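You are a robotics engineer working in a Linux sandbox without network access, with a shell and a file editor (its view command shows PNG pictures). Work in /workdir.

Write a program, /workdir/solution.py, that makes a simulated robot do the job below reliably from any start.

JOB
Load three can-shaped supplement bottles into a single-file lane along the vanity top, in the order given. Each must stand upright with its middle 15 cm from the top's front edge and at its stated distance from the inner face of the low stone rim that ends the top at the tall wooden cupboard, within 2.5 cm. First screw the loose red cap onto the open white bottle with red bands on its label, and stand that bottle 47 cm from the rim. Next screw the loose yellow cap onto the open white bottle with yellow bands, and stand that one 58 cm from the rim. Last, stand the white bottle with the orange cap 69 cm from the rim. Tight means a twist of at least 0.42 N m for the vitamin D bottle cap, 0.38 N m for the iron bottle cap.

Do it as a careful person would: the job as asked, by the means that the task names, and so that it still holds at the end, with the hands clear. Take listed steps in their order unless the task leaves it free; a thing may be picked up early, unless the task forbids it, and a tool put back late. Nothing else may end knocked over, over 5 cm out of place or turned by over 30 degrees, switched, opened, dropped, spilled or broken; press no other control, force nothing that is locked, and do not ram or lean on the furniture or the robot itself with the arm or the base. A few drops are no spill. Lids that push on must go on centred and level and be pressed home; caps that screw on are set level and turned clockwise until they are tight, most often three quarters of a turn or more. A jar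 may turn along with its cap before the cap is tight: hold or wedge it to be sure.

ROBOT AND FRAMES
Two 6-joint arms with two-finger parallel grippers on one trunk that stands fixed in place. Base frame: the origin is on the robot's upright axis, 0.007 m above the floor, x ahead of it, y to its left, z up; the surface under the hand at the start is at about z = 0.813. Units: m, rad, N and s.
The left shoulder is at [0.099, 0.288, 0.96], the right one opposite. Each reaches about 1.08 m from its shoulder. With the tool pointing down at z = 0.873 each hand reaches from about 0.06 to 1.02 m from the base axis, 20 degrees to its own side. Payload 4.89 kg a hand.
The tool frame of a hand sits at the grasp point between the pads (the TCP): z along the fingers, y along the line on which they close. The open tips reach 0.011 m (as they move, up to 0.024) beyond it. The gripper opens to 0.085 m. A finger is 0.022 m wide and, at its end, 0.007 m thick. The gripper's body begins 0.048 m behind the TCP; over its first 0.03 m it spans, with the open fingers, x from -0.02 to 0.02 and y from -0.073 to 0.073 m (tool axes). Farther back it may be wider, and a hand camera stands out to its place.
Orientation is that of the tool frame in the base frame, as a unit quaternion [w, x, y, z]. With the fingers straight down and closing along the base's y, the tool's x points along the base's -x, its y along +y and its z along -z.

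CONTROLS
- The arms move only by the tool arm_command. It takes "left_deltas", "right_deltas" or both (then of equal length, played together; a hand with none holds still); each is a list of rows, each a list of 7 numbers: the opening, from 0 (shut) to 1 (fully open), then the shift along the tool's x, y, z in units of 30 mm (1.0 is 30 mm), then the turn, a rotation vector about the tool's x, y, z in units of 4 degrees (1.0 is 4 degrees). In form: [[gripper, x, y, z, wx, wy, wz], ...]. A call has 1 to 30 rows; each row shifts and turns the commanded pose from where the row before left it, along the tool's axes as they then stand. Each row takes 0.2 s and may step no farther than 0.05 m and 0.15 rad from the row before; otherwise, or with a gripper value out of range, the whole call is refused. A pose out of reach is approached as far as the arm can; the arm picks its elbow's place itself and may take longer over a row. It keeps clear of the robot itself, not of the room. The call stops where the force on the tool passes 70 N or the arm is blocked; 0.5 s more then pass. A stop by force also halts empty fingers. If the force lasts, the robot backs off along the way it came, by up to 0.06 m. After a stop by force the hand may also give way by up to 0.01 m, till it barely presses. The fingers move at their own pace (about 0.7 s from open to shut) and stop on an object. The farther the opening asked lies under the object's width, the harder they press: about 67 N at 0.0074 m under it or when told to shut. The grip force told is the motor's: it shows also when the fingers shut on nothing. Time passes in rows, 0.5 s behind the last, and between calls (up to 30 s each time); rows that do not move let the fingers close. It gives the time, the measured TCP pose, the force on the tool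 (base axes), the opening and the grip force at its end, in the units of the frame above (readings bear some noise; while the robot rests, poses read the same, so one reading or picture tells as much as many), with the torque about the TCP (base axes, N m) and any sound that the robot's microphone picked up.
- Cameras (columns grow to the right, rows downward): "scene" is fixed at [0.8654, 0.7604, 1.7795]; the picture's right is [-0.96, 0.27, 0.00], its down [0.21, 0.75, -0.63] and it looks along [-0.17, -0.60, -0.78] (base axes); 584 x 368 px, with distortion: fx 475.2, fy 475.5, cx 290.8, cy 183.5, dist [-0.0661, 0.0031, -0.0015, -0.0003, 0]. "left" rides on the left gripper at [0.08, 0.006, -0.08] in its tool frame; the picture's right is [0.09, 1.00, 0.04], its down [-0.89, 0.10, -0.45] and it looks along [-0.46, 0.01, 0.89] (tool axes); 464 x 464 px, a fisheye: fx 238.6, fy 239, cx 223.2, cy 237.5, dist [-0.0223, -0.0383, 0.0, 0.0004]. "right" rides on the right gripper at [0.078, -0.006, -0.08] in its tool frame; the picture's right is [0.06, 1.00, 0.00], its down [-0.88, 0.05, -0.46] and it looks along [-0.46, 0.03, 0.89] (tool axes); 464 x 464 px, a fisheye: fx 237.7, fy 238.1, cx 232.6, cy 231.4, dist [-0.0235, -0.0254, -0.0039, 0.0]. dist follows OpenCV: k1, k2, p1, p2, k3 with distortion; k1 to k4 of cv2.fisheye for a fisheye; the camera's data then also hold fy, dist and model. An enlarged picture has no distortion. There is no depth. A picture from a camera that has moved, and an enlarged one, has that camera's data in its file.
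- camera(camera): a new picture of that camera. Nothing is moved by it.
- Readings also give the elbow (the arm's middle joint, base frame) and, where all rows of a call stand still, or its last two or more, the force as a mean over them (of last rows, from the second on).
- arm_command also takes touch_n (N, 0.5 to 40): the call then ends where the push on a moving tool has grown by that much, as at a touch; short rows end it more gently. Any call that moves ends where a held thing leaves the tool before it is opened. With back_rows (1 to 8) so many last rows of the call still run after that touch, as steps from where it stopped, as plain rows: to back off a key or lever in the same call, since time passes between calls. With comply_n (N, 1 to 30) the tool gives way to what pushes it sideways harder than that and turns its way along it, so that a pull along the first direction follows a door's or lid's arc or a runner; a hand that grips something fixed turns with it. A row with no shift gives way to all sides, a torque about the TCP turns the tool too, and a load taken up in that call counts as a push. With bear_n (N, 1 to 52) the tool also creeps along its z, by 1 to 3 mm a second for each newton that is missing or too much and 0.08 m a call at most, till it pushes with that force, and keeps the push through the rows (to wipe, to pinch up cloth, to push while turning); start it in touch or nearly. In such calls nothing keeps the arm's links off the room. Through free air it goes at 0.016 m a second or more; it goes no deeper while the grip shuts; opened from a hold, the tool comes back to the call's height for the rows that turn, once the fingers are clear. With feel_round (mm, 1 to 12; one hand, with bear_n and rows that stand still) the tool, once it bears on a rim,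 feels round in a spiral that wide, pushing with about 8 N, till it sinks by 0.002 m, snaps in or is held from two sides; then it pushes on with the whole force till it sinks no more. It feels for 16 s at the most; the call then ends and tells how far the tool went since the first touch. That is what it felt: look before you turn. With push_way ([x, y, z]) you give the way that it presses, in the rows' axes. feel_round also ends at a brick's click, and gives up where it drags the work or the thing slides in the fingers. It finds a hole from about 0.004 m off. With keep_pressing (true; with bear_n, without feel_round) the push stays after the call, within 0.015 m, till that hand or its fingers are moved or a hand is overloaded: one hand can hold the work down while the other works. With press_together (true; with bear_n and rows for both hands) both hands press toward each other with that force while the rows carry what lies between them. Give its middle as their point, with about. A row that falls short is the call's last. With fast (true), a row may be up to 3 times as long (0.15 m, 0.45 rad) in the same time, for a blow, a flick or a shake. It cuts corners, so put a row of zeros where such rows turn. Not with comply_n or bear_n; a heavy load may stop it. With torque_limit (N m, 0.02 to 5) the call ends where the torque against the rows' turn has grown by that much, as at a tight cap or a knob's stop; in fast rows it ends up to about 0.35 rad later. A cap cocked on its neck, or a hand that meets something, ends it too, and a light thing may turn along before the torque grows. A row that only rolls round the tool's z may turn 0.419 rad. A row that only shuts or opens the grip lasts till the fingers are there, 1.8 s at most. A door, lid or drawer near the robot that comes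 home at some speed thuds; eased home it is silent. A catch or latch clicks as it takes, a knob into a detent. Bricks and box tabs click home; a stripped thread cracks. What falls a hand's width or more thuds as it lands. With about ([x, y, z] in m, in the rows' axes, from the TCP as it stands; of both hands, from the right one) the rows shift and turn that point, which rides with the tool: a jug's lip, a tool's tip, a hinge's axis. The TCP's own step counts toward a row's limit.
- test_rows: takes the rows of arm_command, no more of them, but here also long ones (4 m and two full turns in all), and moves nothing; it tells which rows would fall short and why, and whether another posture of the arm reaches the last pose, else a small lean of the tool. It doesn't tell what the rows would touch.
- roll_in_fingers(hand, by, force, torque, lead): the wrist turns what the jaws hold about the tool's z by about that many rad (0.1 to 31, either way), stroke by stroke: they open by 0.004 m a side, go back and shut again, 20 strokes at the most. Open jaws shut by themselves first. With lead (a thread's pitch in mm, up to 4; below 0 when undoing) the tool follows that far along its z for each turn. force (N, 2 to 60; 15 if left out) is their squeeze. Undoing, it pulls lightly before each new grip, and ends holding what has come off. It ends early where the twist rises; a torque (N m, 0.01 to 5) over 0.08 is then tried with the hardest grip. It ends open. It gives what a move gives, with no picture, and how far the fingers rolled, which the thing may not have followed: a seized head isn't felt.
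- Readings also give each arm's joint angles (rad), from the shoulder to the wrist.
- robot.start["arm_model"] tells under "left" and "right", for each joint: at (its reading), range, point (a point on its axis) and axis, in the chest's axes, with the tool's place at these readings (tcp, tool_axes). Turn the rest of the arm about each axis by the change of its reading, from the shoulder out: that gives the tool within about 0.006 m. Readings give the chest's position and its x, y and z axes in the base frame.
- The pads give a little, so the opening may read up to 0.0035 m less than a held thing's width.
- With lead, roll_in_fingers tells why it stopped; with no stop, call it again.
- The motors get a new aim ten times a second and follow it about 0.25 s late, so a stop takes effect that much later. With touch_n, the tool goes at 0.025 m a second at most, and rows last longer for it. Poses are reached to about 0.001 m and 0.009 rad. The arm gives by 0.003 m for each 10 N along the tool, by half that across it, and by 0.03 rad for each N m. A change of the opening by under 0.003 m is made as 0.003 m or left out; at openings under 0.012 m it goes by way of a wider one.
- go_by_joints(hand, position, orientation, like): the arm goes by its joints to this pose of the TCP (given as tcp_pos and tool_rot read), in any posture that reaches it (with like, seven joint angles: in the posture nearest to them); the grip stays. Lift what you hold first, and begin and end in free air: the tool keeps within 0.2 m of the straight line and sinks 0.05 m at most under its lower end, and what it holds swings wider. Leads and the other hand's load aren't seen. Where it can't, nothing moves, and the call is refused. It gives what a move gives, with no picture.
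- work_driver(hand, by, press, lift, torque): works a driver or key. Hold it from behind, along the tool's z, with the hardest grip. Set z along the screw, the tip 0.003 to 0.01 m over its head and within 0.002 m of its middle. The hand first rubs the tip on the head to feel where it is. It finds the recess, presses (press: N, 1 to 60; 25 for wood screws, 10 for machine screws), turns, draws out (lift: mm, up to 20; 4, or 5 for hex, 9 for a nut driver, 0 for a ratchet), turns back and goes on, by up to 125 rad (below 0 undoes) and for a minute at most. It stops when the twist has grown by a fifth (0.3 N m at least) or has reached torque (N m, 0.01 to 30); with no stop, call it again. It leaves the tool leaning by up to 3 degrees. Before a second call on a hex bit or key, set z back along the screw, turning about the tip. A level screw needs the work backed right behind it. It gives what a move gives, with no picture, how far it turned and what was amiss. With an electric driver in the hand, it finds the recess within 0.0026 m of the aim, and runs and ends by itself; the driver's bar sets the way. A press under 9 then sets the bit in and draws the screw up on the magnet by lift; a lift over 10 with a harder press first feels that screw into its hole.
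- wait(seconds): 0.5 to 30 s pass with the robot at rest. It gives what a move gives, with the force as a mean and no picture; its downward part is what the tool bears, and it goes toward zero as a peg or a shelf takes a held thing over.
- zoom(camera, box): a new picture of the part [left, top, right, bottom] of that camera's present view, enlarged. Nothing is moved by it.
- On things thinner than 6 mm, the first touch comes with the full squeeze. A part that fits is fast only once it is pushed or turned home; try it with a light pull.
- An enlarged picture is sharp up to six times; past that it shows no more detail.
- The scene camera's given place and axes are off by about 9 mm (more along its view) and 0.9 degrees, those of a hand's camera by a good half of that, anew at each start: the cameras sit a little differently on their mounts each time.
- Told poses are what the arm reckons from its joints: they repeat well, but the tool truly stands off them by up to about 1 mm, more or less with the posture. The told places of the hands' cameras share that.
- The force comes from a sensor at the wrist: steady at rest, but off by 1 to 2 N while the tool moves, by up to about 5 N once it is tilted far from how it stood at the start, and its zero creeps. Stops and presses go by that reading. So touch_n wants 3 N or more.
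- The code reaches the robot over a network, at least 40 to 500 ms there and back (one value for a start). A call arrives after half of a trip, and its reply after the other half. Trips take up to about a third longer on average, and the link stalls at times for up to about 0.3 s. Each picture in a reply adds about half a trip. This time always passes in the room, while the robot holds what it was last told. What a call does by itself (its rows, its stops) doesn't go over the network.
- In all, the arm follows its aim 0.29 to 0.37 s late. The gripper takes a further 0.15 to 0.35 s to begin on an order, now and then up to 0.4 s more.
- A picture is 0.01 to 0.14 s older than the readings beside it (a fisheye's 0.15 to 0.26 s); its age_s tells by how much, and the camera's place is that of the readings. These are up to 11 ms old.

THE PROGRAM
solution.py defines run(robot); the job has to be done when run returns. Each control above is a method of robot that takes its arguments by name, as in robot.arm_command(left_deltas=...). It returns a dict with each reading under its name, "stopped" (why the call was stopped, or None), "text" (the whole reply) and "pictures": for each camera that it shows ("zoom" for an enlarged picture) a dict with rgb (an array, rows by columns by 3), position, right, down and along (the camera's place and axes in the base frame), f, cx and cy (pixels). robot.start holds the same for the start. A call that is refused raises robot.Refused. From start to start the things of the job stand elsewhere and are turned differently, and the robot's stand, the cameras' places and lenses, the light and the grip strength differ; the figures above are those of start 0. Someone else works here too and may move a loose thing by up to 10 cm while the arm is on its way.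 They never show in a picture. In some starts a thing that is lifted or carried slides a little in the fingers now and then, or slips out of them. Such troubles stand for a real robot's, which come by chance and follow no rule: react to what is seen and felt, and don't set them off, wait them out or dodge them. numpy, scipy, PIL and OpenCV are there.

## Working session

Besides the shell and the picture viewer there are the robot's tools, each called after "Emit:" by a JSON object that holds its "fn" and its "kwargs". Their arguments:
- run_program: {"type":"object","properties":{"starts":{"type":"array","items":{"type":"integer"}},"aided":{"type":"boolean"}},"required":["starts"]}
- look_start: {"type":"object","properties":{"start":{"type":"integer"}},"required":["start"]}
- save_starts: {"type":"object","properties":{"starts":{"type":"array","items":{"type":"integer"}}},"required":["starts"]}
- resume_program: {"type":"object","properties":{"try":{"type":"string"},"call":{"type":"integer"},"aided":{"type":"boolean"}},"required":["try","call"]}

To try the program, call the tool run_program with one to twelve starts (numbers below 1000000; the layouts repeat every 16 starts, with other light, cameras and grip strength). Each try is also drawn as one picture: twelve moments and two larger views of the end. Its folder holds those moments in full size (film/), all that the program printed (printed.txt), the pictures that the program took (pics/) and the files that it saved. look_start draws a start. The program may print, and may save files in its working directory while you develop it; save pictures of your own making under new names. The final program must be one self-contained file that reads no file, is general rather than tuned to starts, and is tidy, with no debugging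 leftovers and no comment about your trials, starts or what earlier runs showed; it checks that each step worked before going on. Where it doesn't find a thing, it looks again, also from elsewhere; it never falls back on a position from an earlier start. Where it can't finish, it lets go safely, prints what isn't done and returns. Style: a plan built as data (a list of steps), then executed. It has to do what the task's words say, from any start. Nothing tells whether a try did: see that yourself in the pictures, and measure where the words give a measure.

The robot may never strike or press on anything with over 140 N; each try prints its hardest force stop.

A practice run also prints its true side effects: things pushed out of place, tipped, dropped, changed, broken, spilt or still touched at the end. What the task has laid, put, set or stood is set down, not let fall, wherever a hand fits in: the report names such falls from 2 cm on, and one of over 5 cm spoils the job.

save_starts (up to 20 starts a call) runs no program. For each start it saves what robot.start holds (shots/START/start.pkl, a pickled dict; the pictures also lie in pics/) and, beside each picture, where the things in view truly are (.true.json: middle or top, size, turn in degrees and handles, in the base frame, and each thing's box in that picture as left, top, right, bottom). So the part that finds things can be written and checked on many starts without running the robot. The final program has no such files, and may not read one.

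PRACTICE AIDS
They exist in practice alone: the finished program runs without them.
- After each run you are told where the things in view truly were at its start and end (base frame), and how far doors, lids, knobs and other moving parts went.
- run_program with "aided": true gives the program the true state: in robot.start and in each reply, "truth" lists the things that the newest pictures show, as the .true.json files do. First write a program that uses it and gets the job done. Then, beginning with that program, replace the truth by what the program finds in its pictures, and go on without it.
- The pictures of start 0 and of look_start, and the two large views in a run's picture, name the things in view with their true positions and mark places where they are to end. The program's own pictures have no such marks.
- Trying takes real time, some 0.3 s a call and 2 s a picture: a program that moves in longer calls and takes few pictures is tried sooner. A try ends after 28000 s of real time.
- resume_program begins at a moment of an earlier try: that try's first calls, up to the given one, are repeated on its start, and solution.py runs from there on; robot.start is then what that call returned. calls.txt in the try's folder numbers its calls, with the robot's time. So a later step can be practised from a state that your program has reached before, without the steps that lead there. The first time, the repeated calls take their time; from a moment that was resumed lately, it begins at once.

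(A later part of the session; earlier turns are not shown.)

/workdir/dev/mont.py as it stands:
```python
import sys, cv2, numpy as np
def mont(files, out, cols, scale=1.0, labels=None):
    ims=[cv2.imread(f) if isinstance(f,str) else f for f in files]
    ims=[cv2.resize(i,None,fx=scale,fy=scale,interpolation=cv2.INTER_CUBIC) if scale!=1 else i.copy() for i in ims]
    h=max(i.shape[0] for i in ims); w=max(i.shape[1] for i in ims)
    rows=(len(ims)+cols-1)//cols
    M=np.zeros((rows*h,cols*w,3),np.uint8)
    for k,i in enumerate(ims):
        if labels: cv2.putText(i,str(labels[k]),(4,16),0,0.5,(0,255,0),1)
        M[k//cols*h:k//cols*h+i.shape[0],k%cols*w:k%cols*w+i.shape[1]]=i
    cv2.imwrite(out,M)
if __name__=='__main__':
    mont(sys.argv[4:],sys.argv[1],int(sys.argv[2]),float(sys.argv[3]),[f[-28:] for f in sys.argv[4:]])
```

View /workdir/view/a.png

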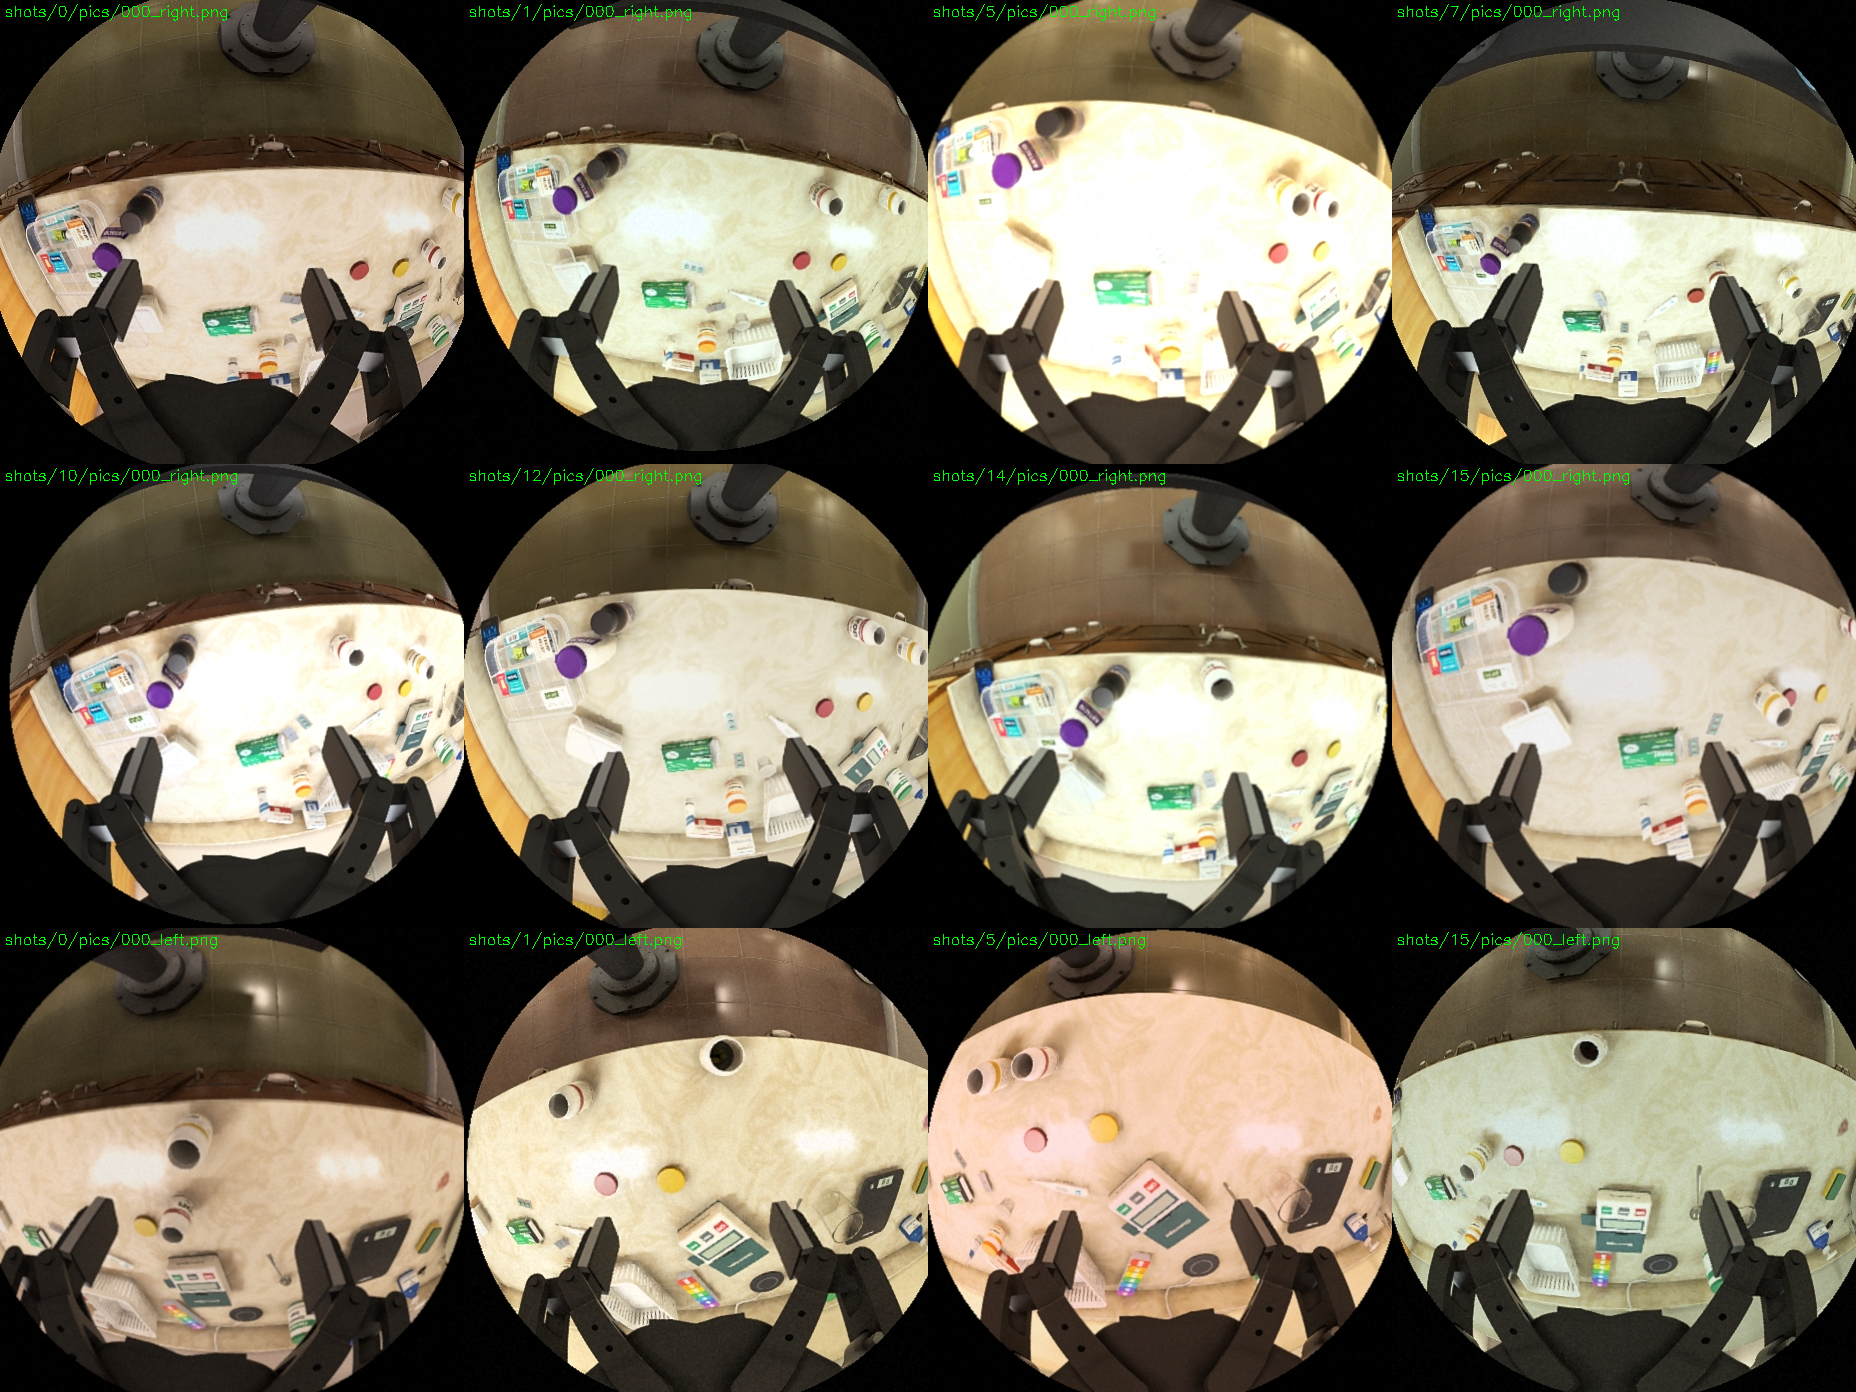

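```bash
cd /workdir; cat > dev/lib0.py <<'E'
import numpy as np, cv2, pickle, time, os
from scipy.spatial.transform import Rotation as Rot

def rot_of(q): return Rot.from_quat([q[1],q[2],q[3],q[0]]).as_matrix()
def quat_of(R):
    q=Rot.from_matrix(R).as_quat(); return [float(q[3]),float(q[0]),float(q[1]),float(q[2])]
def rz(a): return Rot.from_rotvec([0,0,a]).as_matrix()
def ry(a): return Rot.from_rotvec([0,a,0]).as_matrix()
DOWN=np.diag([-1.,1,-1])
def tool(yaw=0.,lean=0.):
    "lean>0: fingers swing toward azimuth yaw, camera below; lean<0: fingers swing away from azimuth yaw, camera above"
    return rz(yaw)@ry(-lean)@DOWN
class Rig:
    def __init__(s,robot):
        s.r=robot; s.last=dict(robot.start); s.grip={h:min(1.0,s.last[h+'_opening']/0.085) for h in('left','right')}; s.n=0; s.truth={}
        s.note(robot.start)
    def note(s,rep):
        s.last.update(rep)
        for t in rep.get('truth') or []:
            if isinstance(t,dict): s.truth[t['name']]=t
        return rep
    def pose(s,h): return np.array(s.last[h+'_tcp_pos']),rot_of(s.last[h+'_tool_rot'])
    def rows(s,h,p,R=None,step=0.03,turn=0.12,grip=None):
        p0,R0=s.pose(h); R=R0 if R is None else R; p=np.array(p,float)
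        if grip is not None: s.grip[h]=grip
        w=Rot.from_matrix(R0.T@R).as_rotvec()
        n=int(max(1,np.ceil(np.linalg.norm(p-p0)/step),np.ceil(np.linalg.norm(w)/turn)))
        out=[]
        for i in range(n):
            Ri=R0@Rot.from_rotvec(w*i/n).as_matrix()
            out.append([float(s.grip[h])]+[float(v) for v in Ri.T@(p-p0)/n/0.03]+[float(v) for v in np.degrees(w/n)/4])
        return out
    def cmd(s,h,rows,**k):
        for i in range(0,len(rows),30):
            rep=s.note(s.r.arm_command(**{h+'_deltas':rows[i:i+30]},**k))
            if rep['stopped']: print('STOP',rep['stopped']); break
        return rep
    def move(s,h,p,R=None,step=0.03,turn=0.12,grip=None,**k):
        rep=s.cmd(h,s.rows(h,p,R,step,turn,grip),**k)
        p1,R1=s.pose(h)
        print('move',h,np.round(p,4),'err',np.round((p1-p)*1000,1),'' if R is None else np.round(np.degrees(Rot.from_matrix(R1@R.T).as_rotvec()),2),'F',rep[h+'_ft_force'],'T',rep[h+'_torque'],'t',rep['time_s'],list(rep['pictures']))
        return rep
    def jaws(s,h,g):
        s.grip[h]=g
        rep=s.cmd(h,[[g,0,0,0,0,0,0]]*2); print('jaws',h,round(g*.085,4),rep[h+'_opening'],rep[h+'_grasp_force'],rep[h+'_ft_force'],rep[h+'_torque']); return rep
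    def keep(s,rep,key,tag):
        pic=dict(rep['pictures'][key]); pic['state']={k:v for k,v in s.last.items() if k not in('pictures','arm_model')}
        pickle.dump(pic,open(f'p{s.n:03d}_{tag}.pkl','wb')); s.n+=1
        return pic
    def cam(s,c): return s.keep(s.note(s.r.camera(camera=c)),c,c)
    def zoom(s,c,box): return s.keep(s.note(s.r.zoom(camera=c,box=[int(b) for b in box])),'zoom','z'+c)
def project(pic,P):
    d=np.asarray(P,float)-pic['position']; x,y,z=d@pic['right'],d@pic['down'],d@pic['along']
    k=pic.get('dist'); fy=pic.get('fy',pic['f'])
    if pic.get('model')=='fisheye':
        r=np.hypot(x,y)+1e-12; t=np.arctan2(r,z); td=t*(1+k[0]*t**2+k[1]*t**4+k[2]*t**6+k[3]*t**8); a,b=td*x/r,td*y/r
    else:
        a,b=x/z,y/z
        if k is not None:
            r2=a*a+b*b; g=1+k[0]*r2+k[1]*r2**2+k[4]*r2**3
            a,b=a*g+2*k[2]*a*b+k[3]*(r2+2*a*a),b*g+k[2]*(r2+2*b*b)+2*k[3]*a*b
    return np.stack([pic['f']*a+pic['cx'],fy*b+pic['cy']],-1)
def boxat(pic,P,half):
    u=project(pic,P); H,W=pic['rgb'].shape[:2]
    u=np.clip(u,[half,half],[W-half,H-half]); return [u[0]-half,u[1]-half,u[0]+half,u[1]+half]
E
cat dev/lib0.py > solution.py; cat >> solution.py <<'E'
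def run(robot):
    print(os.getcwd(), os.path.exists('/workdir/dev'), type(robot.start.get('truth')))
    g=Rig(robot); T=g.truth
    print(list(T))
    D=np.array(T['vitamin D bottle']['centre']); I=np.array(T['iron bottle']['centre']); Y=np.array(T['vitamin D bottle cap']['centre']);Rc=np.array(T['iron bottle cap']['centre']); C=np.array(T['vitamin C bottle']['centre'])
    z0=T['iron bottle']['foot_top_z'][0]
    sc=robot.start['pictures']['scene']
    z=g.zoom('scene',boxat(sc,D,40)); print({k:(v if k!='rgb' else v.shape) for k,v in z.items() if k!='state'}); print(g.last['text'])
    g.zoom('scene',boxat(sc,I,30)); g.zoom('scene',boxat(sc,(Y+Rc)/2,40)); g.zoom('scene',boxat(sc,C,70))
    g.zoom('scene',boxat(sc,g.pose('left')[0]+[0,0,.08],70))
    rep=g.move('left',[Y[0],Y[1],z0+0.16],tool()); print(rep['text']); print(list(rep))
    p=g.cam('left'); z=g.zoom('left',boxat(p,Y,50)); print({k:(v if k!='rgb' else v.shape) for k,v in z.items() if k!='state'})
    g.move('left',[Y[0],Y[1],z0+0.06],tool())
    p=g.cam('left'); z=g.zoom('left',boxat(p,Y,70))
    g.move('left',[Y[0],Y[1],z0+0.16],tool())
    g.move('left',[D[0],D[1],z0+0.14],tool())
    p=g.cam('left'); z=g.zoom('left',boxat(p,D+[0,0,.02],90))
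    g.move('left',[0.6,0.25,z0+0.3],tool())
    g.move('right',[0.7,-0.55,z0+0.22],tool())
    g.cam('right')
    g.move('right',[0.8,-0.55,z0+0.22],tool(-np.pi/2))
    g.cam('right')
    g.move('right',[C[0]-0.05,C[1],z0+0.2],tool())
    g.cam('right')
    g.move('right',[0.55,-0.1,z0+0.4],tool(np.pi/2,1.0))
    g.cam('right'); g.cam('scene')
E
```

```text
(no output)
```

Emit:
{"fn": "run_program", "kwargs": {"starts": [1], "aided": true}}

```text
start 1: the program ran to its end; ended at 32 s after 25 calls; force stops 0; side effects: none; picture: runs/002_start1/film.png
truly, at the start (base frame, m): iron bottle middle [0.549, 0.079, 0.851], turned -29.0 degrees; middle of the vanity top top [0.837, 0.063, 0.811], turned -89.0 degrees; vitamin D bottle middle [0.517, 0.299, 0.855], turned 152.0 degrees; vitamin C bottle middle [0.954, -0.102, 0.848], turned -85.0 degrees; vitamin D tablet middle [0.524, 0.294, 0.821], turned 147.0 degrees; vitamin D tablet middle [0.518, 0.308, 0.821], turned 147.0 degrees; vitamin D tablet middle [0.509, 0.296, 0.821], turned 147.0 degrees; cough syrup cap middle [0.53, -0.327, 0.899], turned -158.0 degrees; vitamin D bottle cap middle [0.714, 0.211, 0.817], turned -78.0 degrees; antacid flip lid middle [0.576, -0.378, 0.931], turned to -0.0 degrees (shut 0.0, open 165.0); antacid bottle cap middle [0.576, -0.378, 0.924], turned -149.0 degrees; printer power key middle [0.798, 0.289, 0.855], slid to -0.0 (shut 0.0, open 0.002); next name key middle [0.819, 0.263, 0.855], slid to -0.0 (shut 0.0, open 0.002); iron bottle cap middle [0.711, 0.09, 0.817], turned -90.0 degrees; print key middle [0.84, 0.236, 0.855], slid to -0.0 (shut 0.0, open 0.002); cough syrup bottle middle [0.53, -0.327, 0.858], turned -158.0 degrees
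truly, at the end (base frame, m): iron bottle middle [0.549, 0.079, 0.851], turned -29.0 degrees; middle of the vanity top top [0.837, 0.063, 0.811], turned -89.0 degrees; vitamin D bottle middle [0.517, 0.299, 0.855], turned 152.0 degrees; vitamin C bottle middle [0.954, -0.102, 0.848], turned -85.0 degrees; vitamin D bottle cap middle [0.714, 0.211, 0.817], turned -78.0 degrees; printer power key middle [0.798, 0.289, 0.855], slid to -0.0 (shut 0.0, open 0.002); next name key middle [0.819, 0.263, 0.855], slid to -0.0 (shut 0.0, open 0.002); iron bottle cap middle [0.711, 0.09, 0.817], turned -90.0 degrees; print key middle [0.84, 0.236, 0.855], slid to -0.0 (shut 0.0, open 0.002); label printer middle [0.874, 0.284, 0.833], turned -51.0 degrees; cough syrup cap middle [0.53, -0.327, 0.899], turned -158.0 degrees; antacid flip lid middle [0.576, -0.378, 0.931], turned to -0.0 degrees (shut 0.0, open 165.0); tape cover middle [0.896, 0.325, 0.855], turned to -0.0 degrees (shut 0.0, open 115.0); antacid bottle cap middle [0.576, -0.378, 0.924], turned -149.0 degrees; cough syrup bottle middle [0.53, -0.327, 0.858], turned -158.0 degrees; thermometer key middle [0.844, 0.024, 0.822], slid to -0.0 (shut 0.0, open 0.002)
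truly, parts that move: antacid flip lid turns from 0 (shut) to 165 (open) degrees: -0 at the start, -0 to -0 on the way, -0 at the end; printer power key slides from 0 (shut) to 2 (open) mm: -0 at the start, -0 to -0 on the way, -0 at the end; next name key slides from 0 (shut) to 2 (open) mm: -0 at the start, -0 to -0 on the way, -0 at the end; print key slides from 0 (shut) to 2 (open) mm: -0 at the start, -0 to -0 on the way, -0 at the end; tape cover turns from 0 (shut) to 115 (open) degrees: -0 at the start, -0 to -0 on the way, -0 at the end; Monday lid turns from 0 (shut) to 125 (open) degrees: -0 at the start, -0 to -0 on the way, -0 at the end; left drawer slides from 0 (shut) to 340 (open) mm: 0 at the start, 0 to 0 on the way, 0 at the end; medicine organizer case lid turns from 0 (shut) to 180 (open) degrees: 180 at the start, 180 to 180 on the way, 180 at the end
rr [-0.2 -0.3  0.3] [0.   0.11 0.  ] F [-0.2, -0.3, 0.4] T [0.03, -0.01, -0.01] t 3.8 []
time_s: 3.8
left_tcp_pos: [0.7138, 0.2107, 0.9713]
left_tool_rot: [-0.001, 0.0, 1.0, 0.0]
left_ft_force: [-0.2, -0.3, 0.4]
left_torque: [0.03, -0.01, -0.01]
left_opening: 0.0852
left_grasp_force: 0.0
left_joint angles: [0.113, 0.492, 0.0, 1.393, 1.883, 1.571, 0.113]
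left_elbow: [0.2589, 0.3897, 1.3352]
right_tcp_pos: [0.5327, -0.1733, 1.1435]
right_tool_rot: [0.0, 0.0, 1.0, 0.0]
right_ft_force: [0.1, -0.1, 0.1]
right_torque: [0.01, 0.01, 0.01]
right_opening: 0.0852
right_grasp_force: 0.0
right_joint angles: [0.227, 0.058, 0.0, 1.511, 1.569, 1.571, 0.227]
right_elbow: [0.082, -0.4081, 1.3839]
left joints allow a turn about the tool's z of: [3.142, -2.793]
chest position: [-0.0001, 0.0, 0.9602]
chest axes: [[1.0, -0.0001, 0.0001], [0.0001, 1.0, 0.0], [-0.0001, 0.0, 1.0]]
['stopped', 'text', 'time_s', 'left_tcp_pos', 'left_tool_rot', 'left_ft_force', 'left_torque', 'left_opening', 'left_grasp_force', 'left_joint angles', 'left_elbow', 'right_tcp_pos', 'right_tool_rot', 'right_ft_force', 'right_torque', 'right_opening', 'right_grasp_force', 'right_joint angles', 'right_elbow', "left joints allow a turn about the tool's z of", 'chest position', 'chest axes', 'truth', 'pictures']
{'position': array([0.628 , 0.2089, 1.0516]), 'right': array([0.058 , 0.9951, 0.0795]), 'down': array([ 0.8911, -0.0875,  0.4453]), 'along': array([ 0.4501,  0.0451, -0.8919]), 'f': 1013.5, 'cx': 284.4, 'cy': 359.1, 'age_s': 0.153, 'rgb': (464, 464, 3)}
move left [0.714 0.211 0.871] err [0.5 0.  0. ] [0. 0. 0.] F [-0.3, -0.2, 0.8] T [0.05, -0.03, -0.02] t 6.3 []
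move left [0.714 0.211 0.971] err [-0.5  0.4 -0. ] [0. 0. 0.] F [0.2, -0.2, -0.4] T [0.02, 0.04, -0.02] t 8.7 []
move left [0.517 0.299 0.951] err [ 0.3 -0.8 -0.4] [-0.11 -0.11  0.  ] F [0.4, -0.5, -0.5] T [0.08, 0.08, -0.03] t 11.1 []
move left [0.6   0.25  1.111] err [-0.1  0.6 -0.3] [0. 0. 0.] F [-1.3, -0.2, 0.1] T [0.01, -0.17, -0.02] t 14.2 []
move right [ 0.7   -0.55   1.031] err [-0.6  0.3 -0. ] [0.11 0.   0.  ] F [0.1, 0.2, 0.1] T [-0.03, 0.01, 0.0] t 18.1 []
move right [ 0.8   -0.55   1.031] err [-0.3  0.1 -0. ] [-0.41  0.08 -0.  ] F [0.0, 0.2, 0.4] T [-0.01, 0.0, 0.01] t 22.2 []
move right [ 0.904 -0.102  1.011] err [-12.4 -51.    3.4] [  0.23  -0.34 -10.44] F [0.1, -0.1, 0.5] T [0.03, 0.01, 0.01] t 26.5 []
move right [ 0.55  -0.1    1.211] err [ 0.2 -1.8  0.5] [ 0.25 -0.2  -0.48] F [-1.5, 2.6, -1.8] T [0.06, -0.2, -0.2] t 31.2 []
```

```bash
cd /workdir; ls runs runs/002_start1 runs/002_start1/*/; head -c 2500 runs/002_start1/printed.txt; cat runs/002_start1/calls.txt
```

```text
runs:
002_start1

runs/002_start1:
calls.txt
film
film.png
p000_zscene.pkl
p001_zscene.pkl
p002_zscene.pkl
p003_zscene.pkl
p004_zscene.pkl
p005_left.pkl
p006_zleft.pkl
p007_left.pkl
p008_zleft.pkl
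p009_left.pkl
p010_zleft.pkl
p011_right.pkl
p012_right.pkl
p013_right.pkl
p014_right.pkl
p015_scene.pkl
pics
printed.txt
solution.py

runs/002_start1/film/:
00_0s.png
01_6s.png
02_6s.png
03_11s.png
04_18s.png
05_18s.png
06_27s.png
07_27s.png
08_32s.png
09_32s.png
10_32s.png
11_32s.png

runs/002_start1/pics/:
000_left.json
000_left.png
000_right.json
000_right.png
000_scene.json
000_scene.png
001_zoom.json
001_zoom.png
002_zoom.json
002_zoom.png
003_zoom.json
003_zoom.png
004_zoom.json
004_zoom.png
005_zoom.json
005_zoom.png
007_left.json
007_left.png
008_zoom.json
008_zoom.png
011_left.json
011_left.png
012_zoom.json
012_zoom.png
015_left.json
015_left.png
017_zoom.json
017_zoom.png
021_right.json
021_right.png
023_right.json
023_right.png
026_right.json
026_right.png
028_right.json
028_right.png
030_scene.json
030_scene.png
/workdir/runs/002_start1 True <class 'list'>
['iron bottle', 'middle of the vanity top', 'vitamin D bottle', 'vitamin C bottle', 'vitamin D tablet', 'cough syrup cap', 'vitamin D bottle cap', 'antacid flip lid', 'antacid bottle cap', 'printer power key', 'next name key', 'iron bottle cap', 'print key', 'cough syrup bottle']
{'position': array([0.973 , 0.8266, 1.6151]), 'right': array([-0.9281,  0.3723,  0.    ]), 'down': array([ 0.2336,  0.5824, -0.7786]), 'along': array([-0.2899, -0.7226, -0.6275]), 'f': 2149.8, 'cx': -197.0, 'cy': -198.9, 'age_s': 0.106, 'rgb': (372, 584, 3)}
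4.63 times; it has an f, cx and cy of its own
move left [0.714 0.211 0.971] err [-0.2 -0.3  0.3] [0.   0.11 0.  ] F [-0.2, -0.3, 0.4] T [0.03, -0.01, -0.01] t 3.8 []
time_s: 3.8
left_tcp_pos: [0.7138, 0.2107, 0.9713]
left_tool_rot: [-0.001, 0.0, 1.0, 0.0]
left_ft_force: [-0.2, -0.3, 0.4]
left_torque: [0.03, -0.01, -0.01]
left_opening: 0.0852
left_grasp_force: 0.0
left_joint angles: [0.113, 0.492, 0.0, 1.393, 1.883, 1.571, 0.113]
left_elbow: [0.2589, 0.3897, 1.3352]
right_tcp_pos: [0.5327, -0.1733, 1.1435]
right_tool_rot: [0.0, 0.0, 1.0, 0.0]
right_ft_force: [0.1, -0.1, 0.1]
right_torque: [0.01, 0.01, 0.01]
right_opening: 0.0852
right_grasp_force: 0.0
right_joint angles: [0.227, 0.058, 0.0, 1.511, 1.569, 1.571, 0.227]
right_elbow: [0.082, -0.4081, 1.3839]
left joints allow a turn about the tool's z of: [3.142, -2.793]
chest position: [-0.0001, 0.0, 0.9602]
chest axes: [[1.0, -0.0001, 0.0001], [0.0001, 1.0, 0.0], [-0.0001, 0.0, 1.0]]
['stopped', 'text', 'time_s', 'left_tcp_pos', 'left_tool_rot', 'left_ft_force', 'left_torque', 'left_opening', 'left_grasp_force', 'left_joint angles', 'left_elbow', 'right_tcp_pos', 'right_tool_rot', 'right_ft_force', 'right_torque', 'right_opening', 'right_grasp_force', 'right_joint angles', 'right_elbow', "left joints allow a turn about the tool's z of", 'chest position', 'chest axes', 'truth', 'pictures']
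{'position': array([0.628 , 0.2089, 1.0516]), 'right': array([0.058 , 0.9951, 0.0795]), 'down': array([ 0.8911, -0.0875,  0.4453]), 'along': array([ 0.4501,  0.0451, -0.8919]), 'f': 1013.5, 'cx': 284.4, 'cy': 359.1, 'age_s': 0.153, 'rgb': (464, 464, 3)}
move left [0.714 0.211 0.871] err [0.5 0.  0. ] [0. 0. 0.] F [-0.3, -0.2, 0.8] T [0.05, -0.03, -0.02] t 6.3 []
move left [0.714 0.211 0.971] err [-0.5  0.4 -0. ] [0. 0. 0.] F [0.2, -0.2, -0.4] T [0.02, 0.04, -0.02] t 8.7 []
move left [0.517 0.299 0.951] err [ 0.3 -0.8 -0.4] [-0.11 -0.11  0.  ] F [0.4,1 0.2 s zoom
2 0.5 s zoom
3 0.9 s zoom
4 1.3 s zoom
5 1.6 s zoom
6 3.8 s arm_command
7 4.1 s camera
8 4.5 s zoom
9 6.3 s arm_command
10 6.5 s camera
11 6.9 s zoom
12 8.7 s arm_command
13 11.1 s arm_command
14 11.4 s camera
15 11.8 s zoom
16 14.2 s arm_command
17 18.1 s arm_command
18 18.4 s camera
19 22.2 s arm_command
20 22.4 s camera
21 26.5 s arm_command
22 26.8 s camera
23 31.2 s arm_command
24 31.5 s camera
25 31.9 s camera
```

View /workdir/runs/002_start1/film.png

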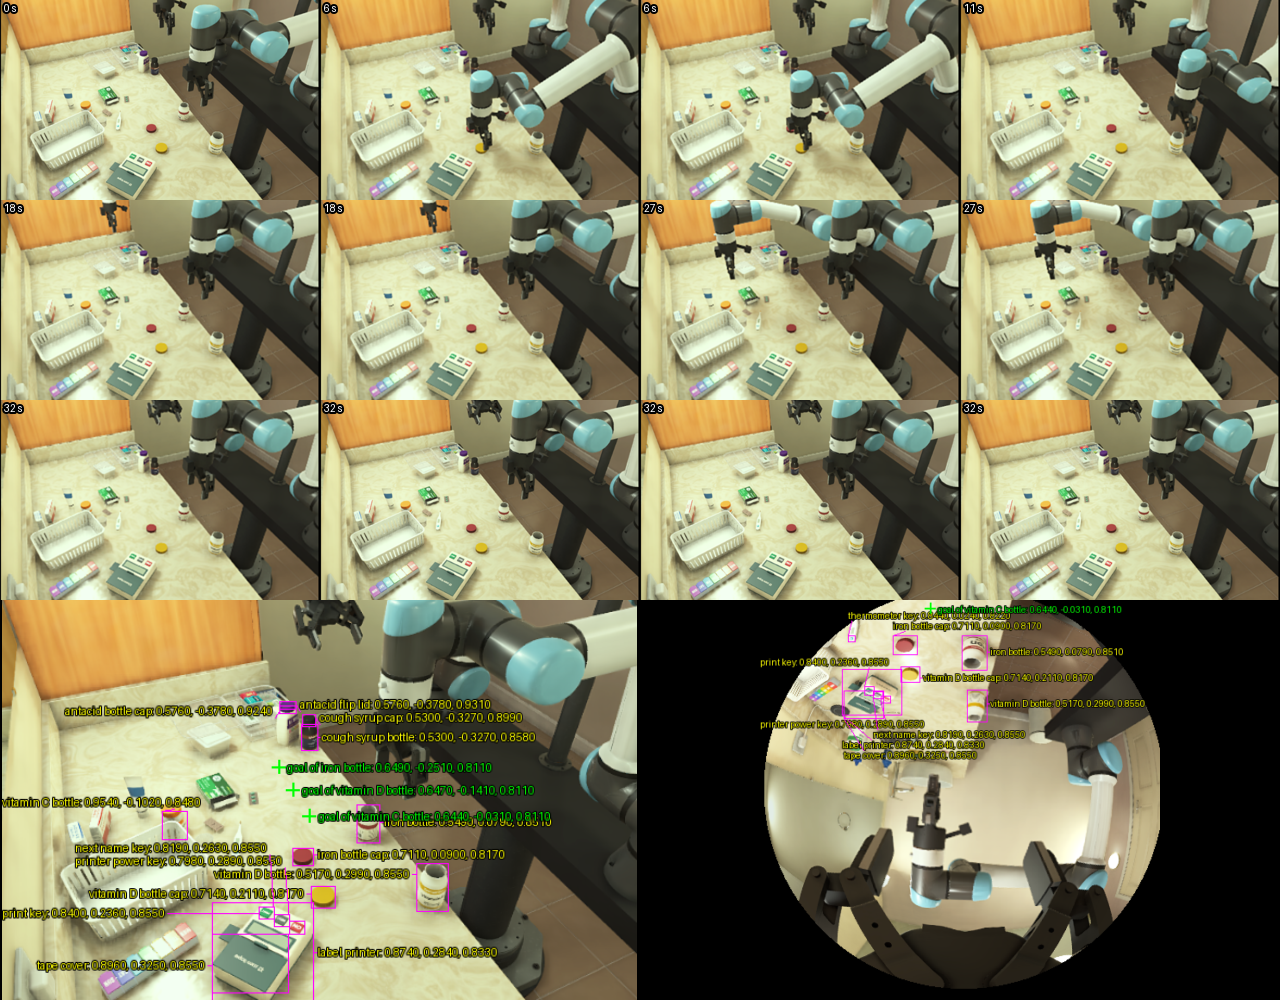

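```bash
cd /workdir; P=runs/002_start1/pics; python3 dev/mont.py view/a.png 3 1 $P/00[1-5]_zoom.png; python3 dev/mont.py view/b.png 4 1 $P/007_left.png $P/008_zoom.png $P/011_left.png $P/012_zoom.png $P/015_left.png $P/017_zoom.png $P/02[136]_right.png
```

```text
(no output)
```

View /workdir/view/a.png

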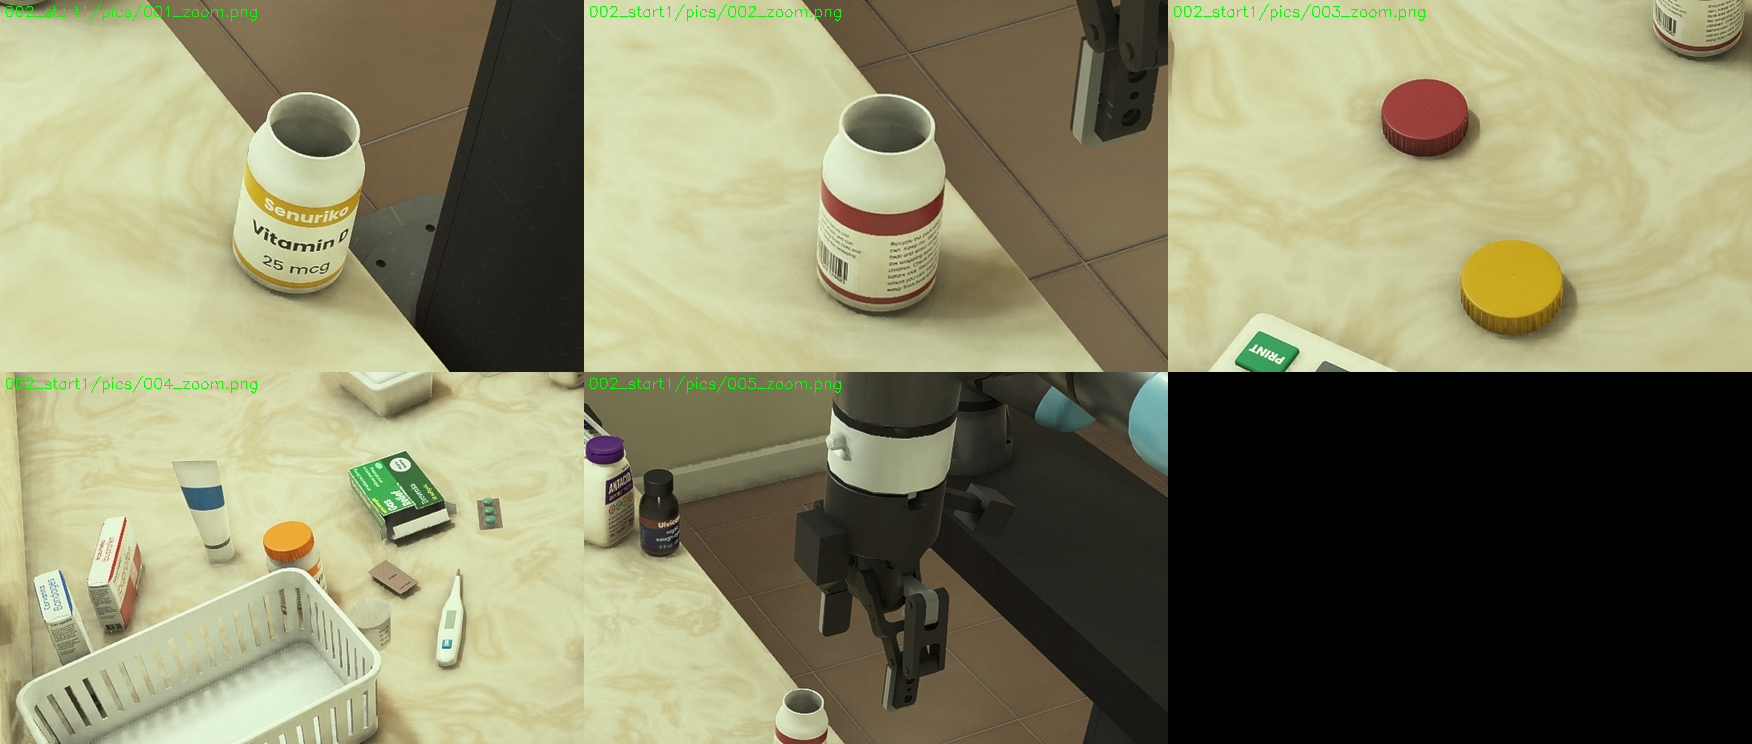

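View /workdir/view/b.png

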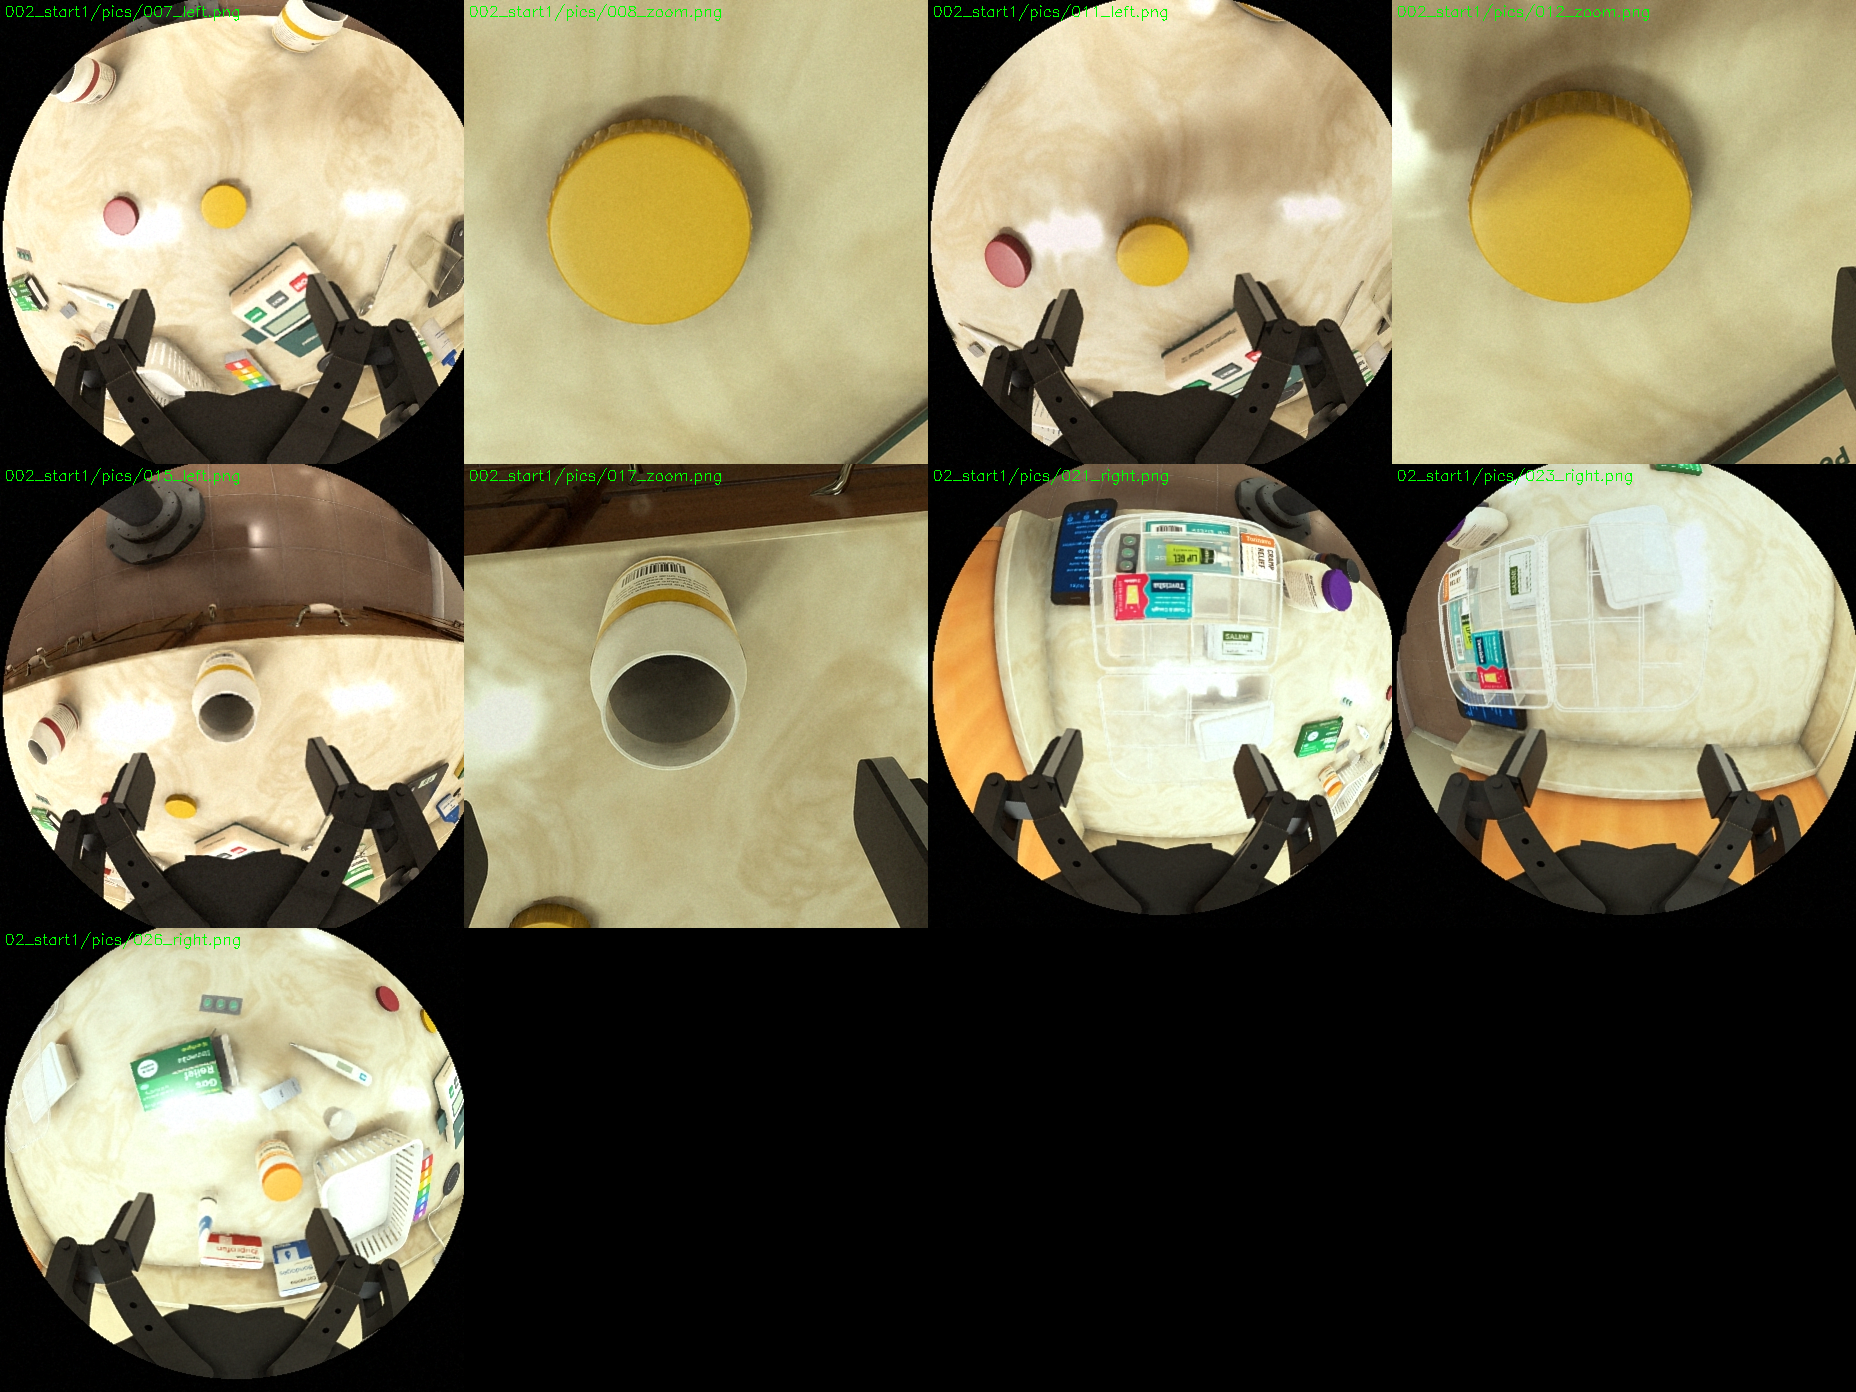

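```bash
cd /workdir; cat > dev/kin0.py <<'E'
UP,FORE,SIDE,LINK,TOOL=0.425,0.392,0.134,0.1,0.242
MIR=np.diag([1.,-1,1])
def fk(hand,q):
    q0,q1,q3,q4,q5,q6=q
    r=np.array([np.cos(q0),np.sin(q0),0]); n=np.array([-r[1],r[0],0]); Z=np.array([0,0,1.])
    b=np.array([0.06,-0.42,0.96]); psi=q1+q3-q4
    e=b+UP*(r*np.sin(q1)+Z*np.cos(q1)); w1=e+FORE*(r*np.sin(q1+q3)+Z*np.cos(q1+q3))
    w=r*np.cos(psi)-Z*np.sin(psi); d=-(Z*np.cos(psi)+r*np.sin(psi))
    z=d*np.sin(q5)+n*np.cos(q5); x=-w*np.cos(q6)+np.cross(z,-w)*np.sin(q6)
    p=w1+SIDE*n+LINK*w+TOOL*z; R=np.stack([x,np.cross(z,x),z],1)
    return (p,R) if hand=='right' else (MIR@p,MIR@R@MIR)
def ik(hand,p,R,flip=False):
    p=np.asarray(p,float)
    if hand=='left': p,R=MIR@p,MIR@R@MIR
    z=R[:,2]; c=p-TOOL*z-[0.06,-0.42,0.96]; rho=np.hypot(c[0],c[1])
    if rho<SIDE+.02: return None
    q0=np.arctan2(c[1],c[0])-np.arcsin(SIDE/rho)
    r=np.array([np.cos(q0),np.sin(q0),0]); n=np.array([-r[1],r[0],0]); s=-1 if flip else 1
    q5=s*np.arccos(np.clip(z@n,-1,1)); psi=np.arctan2(-s*(z@r),-s*z[2])
    w=r*np.cos(psi)-np.array([0,0,np.sin(psi)])
    q6=np.arctan2(R[:,0]@np.cross(z,-w),R[:,0]@-w)
    a=c-LINK*w; u,v=a@r,a[2]; k=(u*u+v*v-UP**2-FORE**2)/(2*UP*FORE)
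    if abs(k)>1: return None
    q3=np.arccos(k); q1=np.arctan2(u,v)-np.arctan2(FORE*np.sin(q3),UP+FORE*k)
    q4=(q1+q3-psi+1.335)%(2*np.pi)-1.335
    return np.array([q0,q1,q3,q4,q5,q6])
def like(q): return [float(v) for v in np.insert(q,2,0)]
def side(az,pitch): return tool(az+np.pi,-(np.pi/2-pitch))
def goq(g,h,q):
    p,R=fk(h,q)
    rep=g.note(g.r.go_by_joints(hand=h,position=[float(v) for v in p],orientation=quat_of(R),like=like(q)))
    print('goq',h,np.round(q,2),rep[h+'_joint angles'],rep['stopped'],rep['time_s'],np.round((g.pose(h)[0]-p)*1000,1),rep[h+'_ft_force'],rep[h+'_torque'])
    return rep
def extra(rep): return [l for l in rep['text'].split('\n') if not l.startswith(('left_','right_','chest','time_s','left joints','right joints'))]
E
cat dev/lib0.py dev/kin0.py > /tmp/t.py; cat >> /tmp/t.py <<'E'
import glob
for f in sorted(glob.glob('runs/002_start1/p0*.pkl'))[5::2]:
    s=pickle.load(open(f,'rb'))['state']
    for h in('left','right'):
        q=np.delete(s[h+'_joint angles'],2); p,R=fk(h,q)
        print(h,np.round((p-s[h+'_tcp_pos'])*1000,1),np.round(np.abs(R-rot_of(s[h+'_tool_rot'])).max(),4),np.round(ik(h,p,R)-q,4),q)
E
python3 /tmp/t.py
cat dev/lib0.py dev/kin0.py > solution.py; cat >> solution.py <<'E'
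def run(robot):
    g=Rig(robot); T=g.truth
    q=ik('right',[0.55,-0.1,1.13],side(np.pi/2-0.3,0.0),True)
    try: print(extra(goq(g,'right',q)))
    except robot.Refused as e:
        print('refused',e)
        q0=np.delete(g.last['right_joint angles'],2)
        for t in(.33,.66,1): print(extra(goq(g,'right',q0+(q-q0)*t)))
    g.move('right',[0.55,-0.1,1.16],side(np.pi/2-0.3,-0.4))
    for yaw,op in((-0.3,1),(-0.3,.6),(-0.3+np.pi/2,.6),(-0.3+np.pi/2,1)):
        g.move('left',[0.55+.35*np.sin(.3),-0.1+.35*np.cos(.3),1.12],tool(yaw),grip=op)
        g.jaws('left',op)
        p=g.cam('right'); g.zoom('right',boxat(p,g.pose('left')[0]+[0,0,.08],70))
    g.zoom('right',[0,0,464,464]);g.zoom('right',[50,50,414,414]);g.zoom('right',[80,80,384,384]); g.zoom('left',[0,0,464,464]); g.zoom('left',[40,40,424,290])
E
```

```text
left [-0.1  0.3 -0.1] 0.0004 [ 0. -0.  0.  0.  0.  0.] [0.113 0.492 1.393 1.883 1.571 0.113]
right [ 0.5  0.1 -0.5] 0.0002 [0. 0. 0. 0. 0. 0.] [0.227 0.058 1.511 1.569 1.571 0.227]
left [-0.   0.6 -0.8] 0.002 [-0.  0. -0. -0.  0. -0.] [0.112 0.592 1.515 2.105 1.571 0.112]
right [ 0.5 -0.  -0.4] 0.0002 [0. 0. 0. 0. 0. 0.] [0.227 0.058 1.511 1.569 1.571 0.227]
left [0.4 0.1 0.1] 0.001 [-0.  0.  0.  0.  0. -0.] [-0.028  0.028  2.056  2.087  1.569 -0.028]
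right [-0.1 -0.1 -0.6] 0.0019 [ 0. -0. -0. -0.  0.  0.] [0.227 0.058 1.511 1.567 1.571 0.227]
left [-0.2  0.   0.3] 0.0002 [-0.  0. -0.  0.  0. -0.] [0.065 0.138 1.504 1.642 1.571 0.065]
right [ 0.  -0.2  0.1] 0.0011 [ 0. -0.  0.  0.  0.  0.] [-0.408  0.375  1.407  1.78   1.569 -0.408]
left [-0.2 -0.2  0.4] 0.0002 [-0.  0. -0.  0.  0. -0.] [0.065 0.138 1.504 1.642 1.571 0.065]
right [ 0.3 -0.5 -0.1] 0.0014 [ 0. -0.  0.  0.  0. -0.] [0.155 1.176 0.051 1.234 1.567 0.337]
left [-0.4  0.1  0.4] 0.0002 [-0.  0. -0.  0.  0. -0.] [0.065 0.138 1.504 1.642 1.571 0.065]
right [ 0.1 -0.4  0.4] 0.0019 [ 0. -0.  0.  0.  0.  0.] [-0.042 -0.017  1.686  1.621  0.567 -1.634]
```

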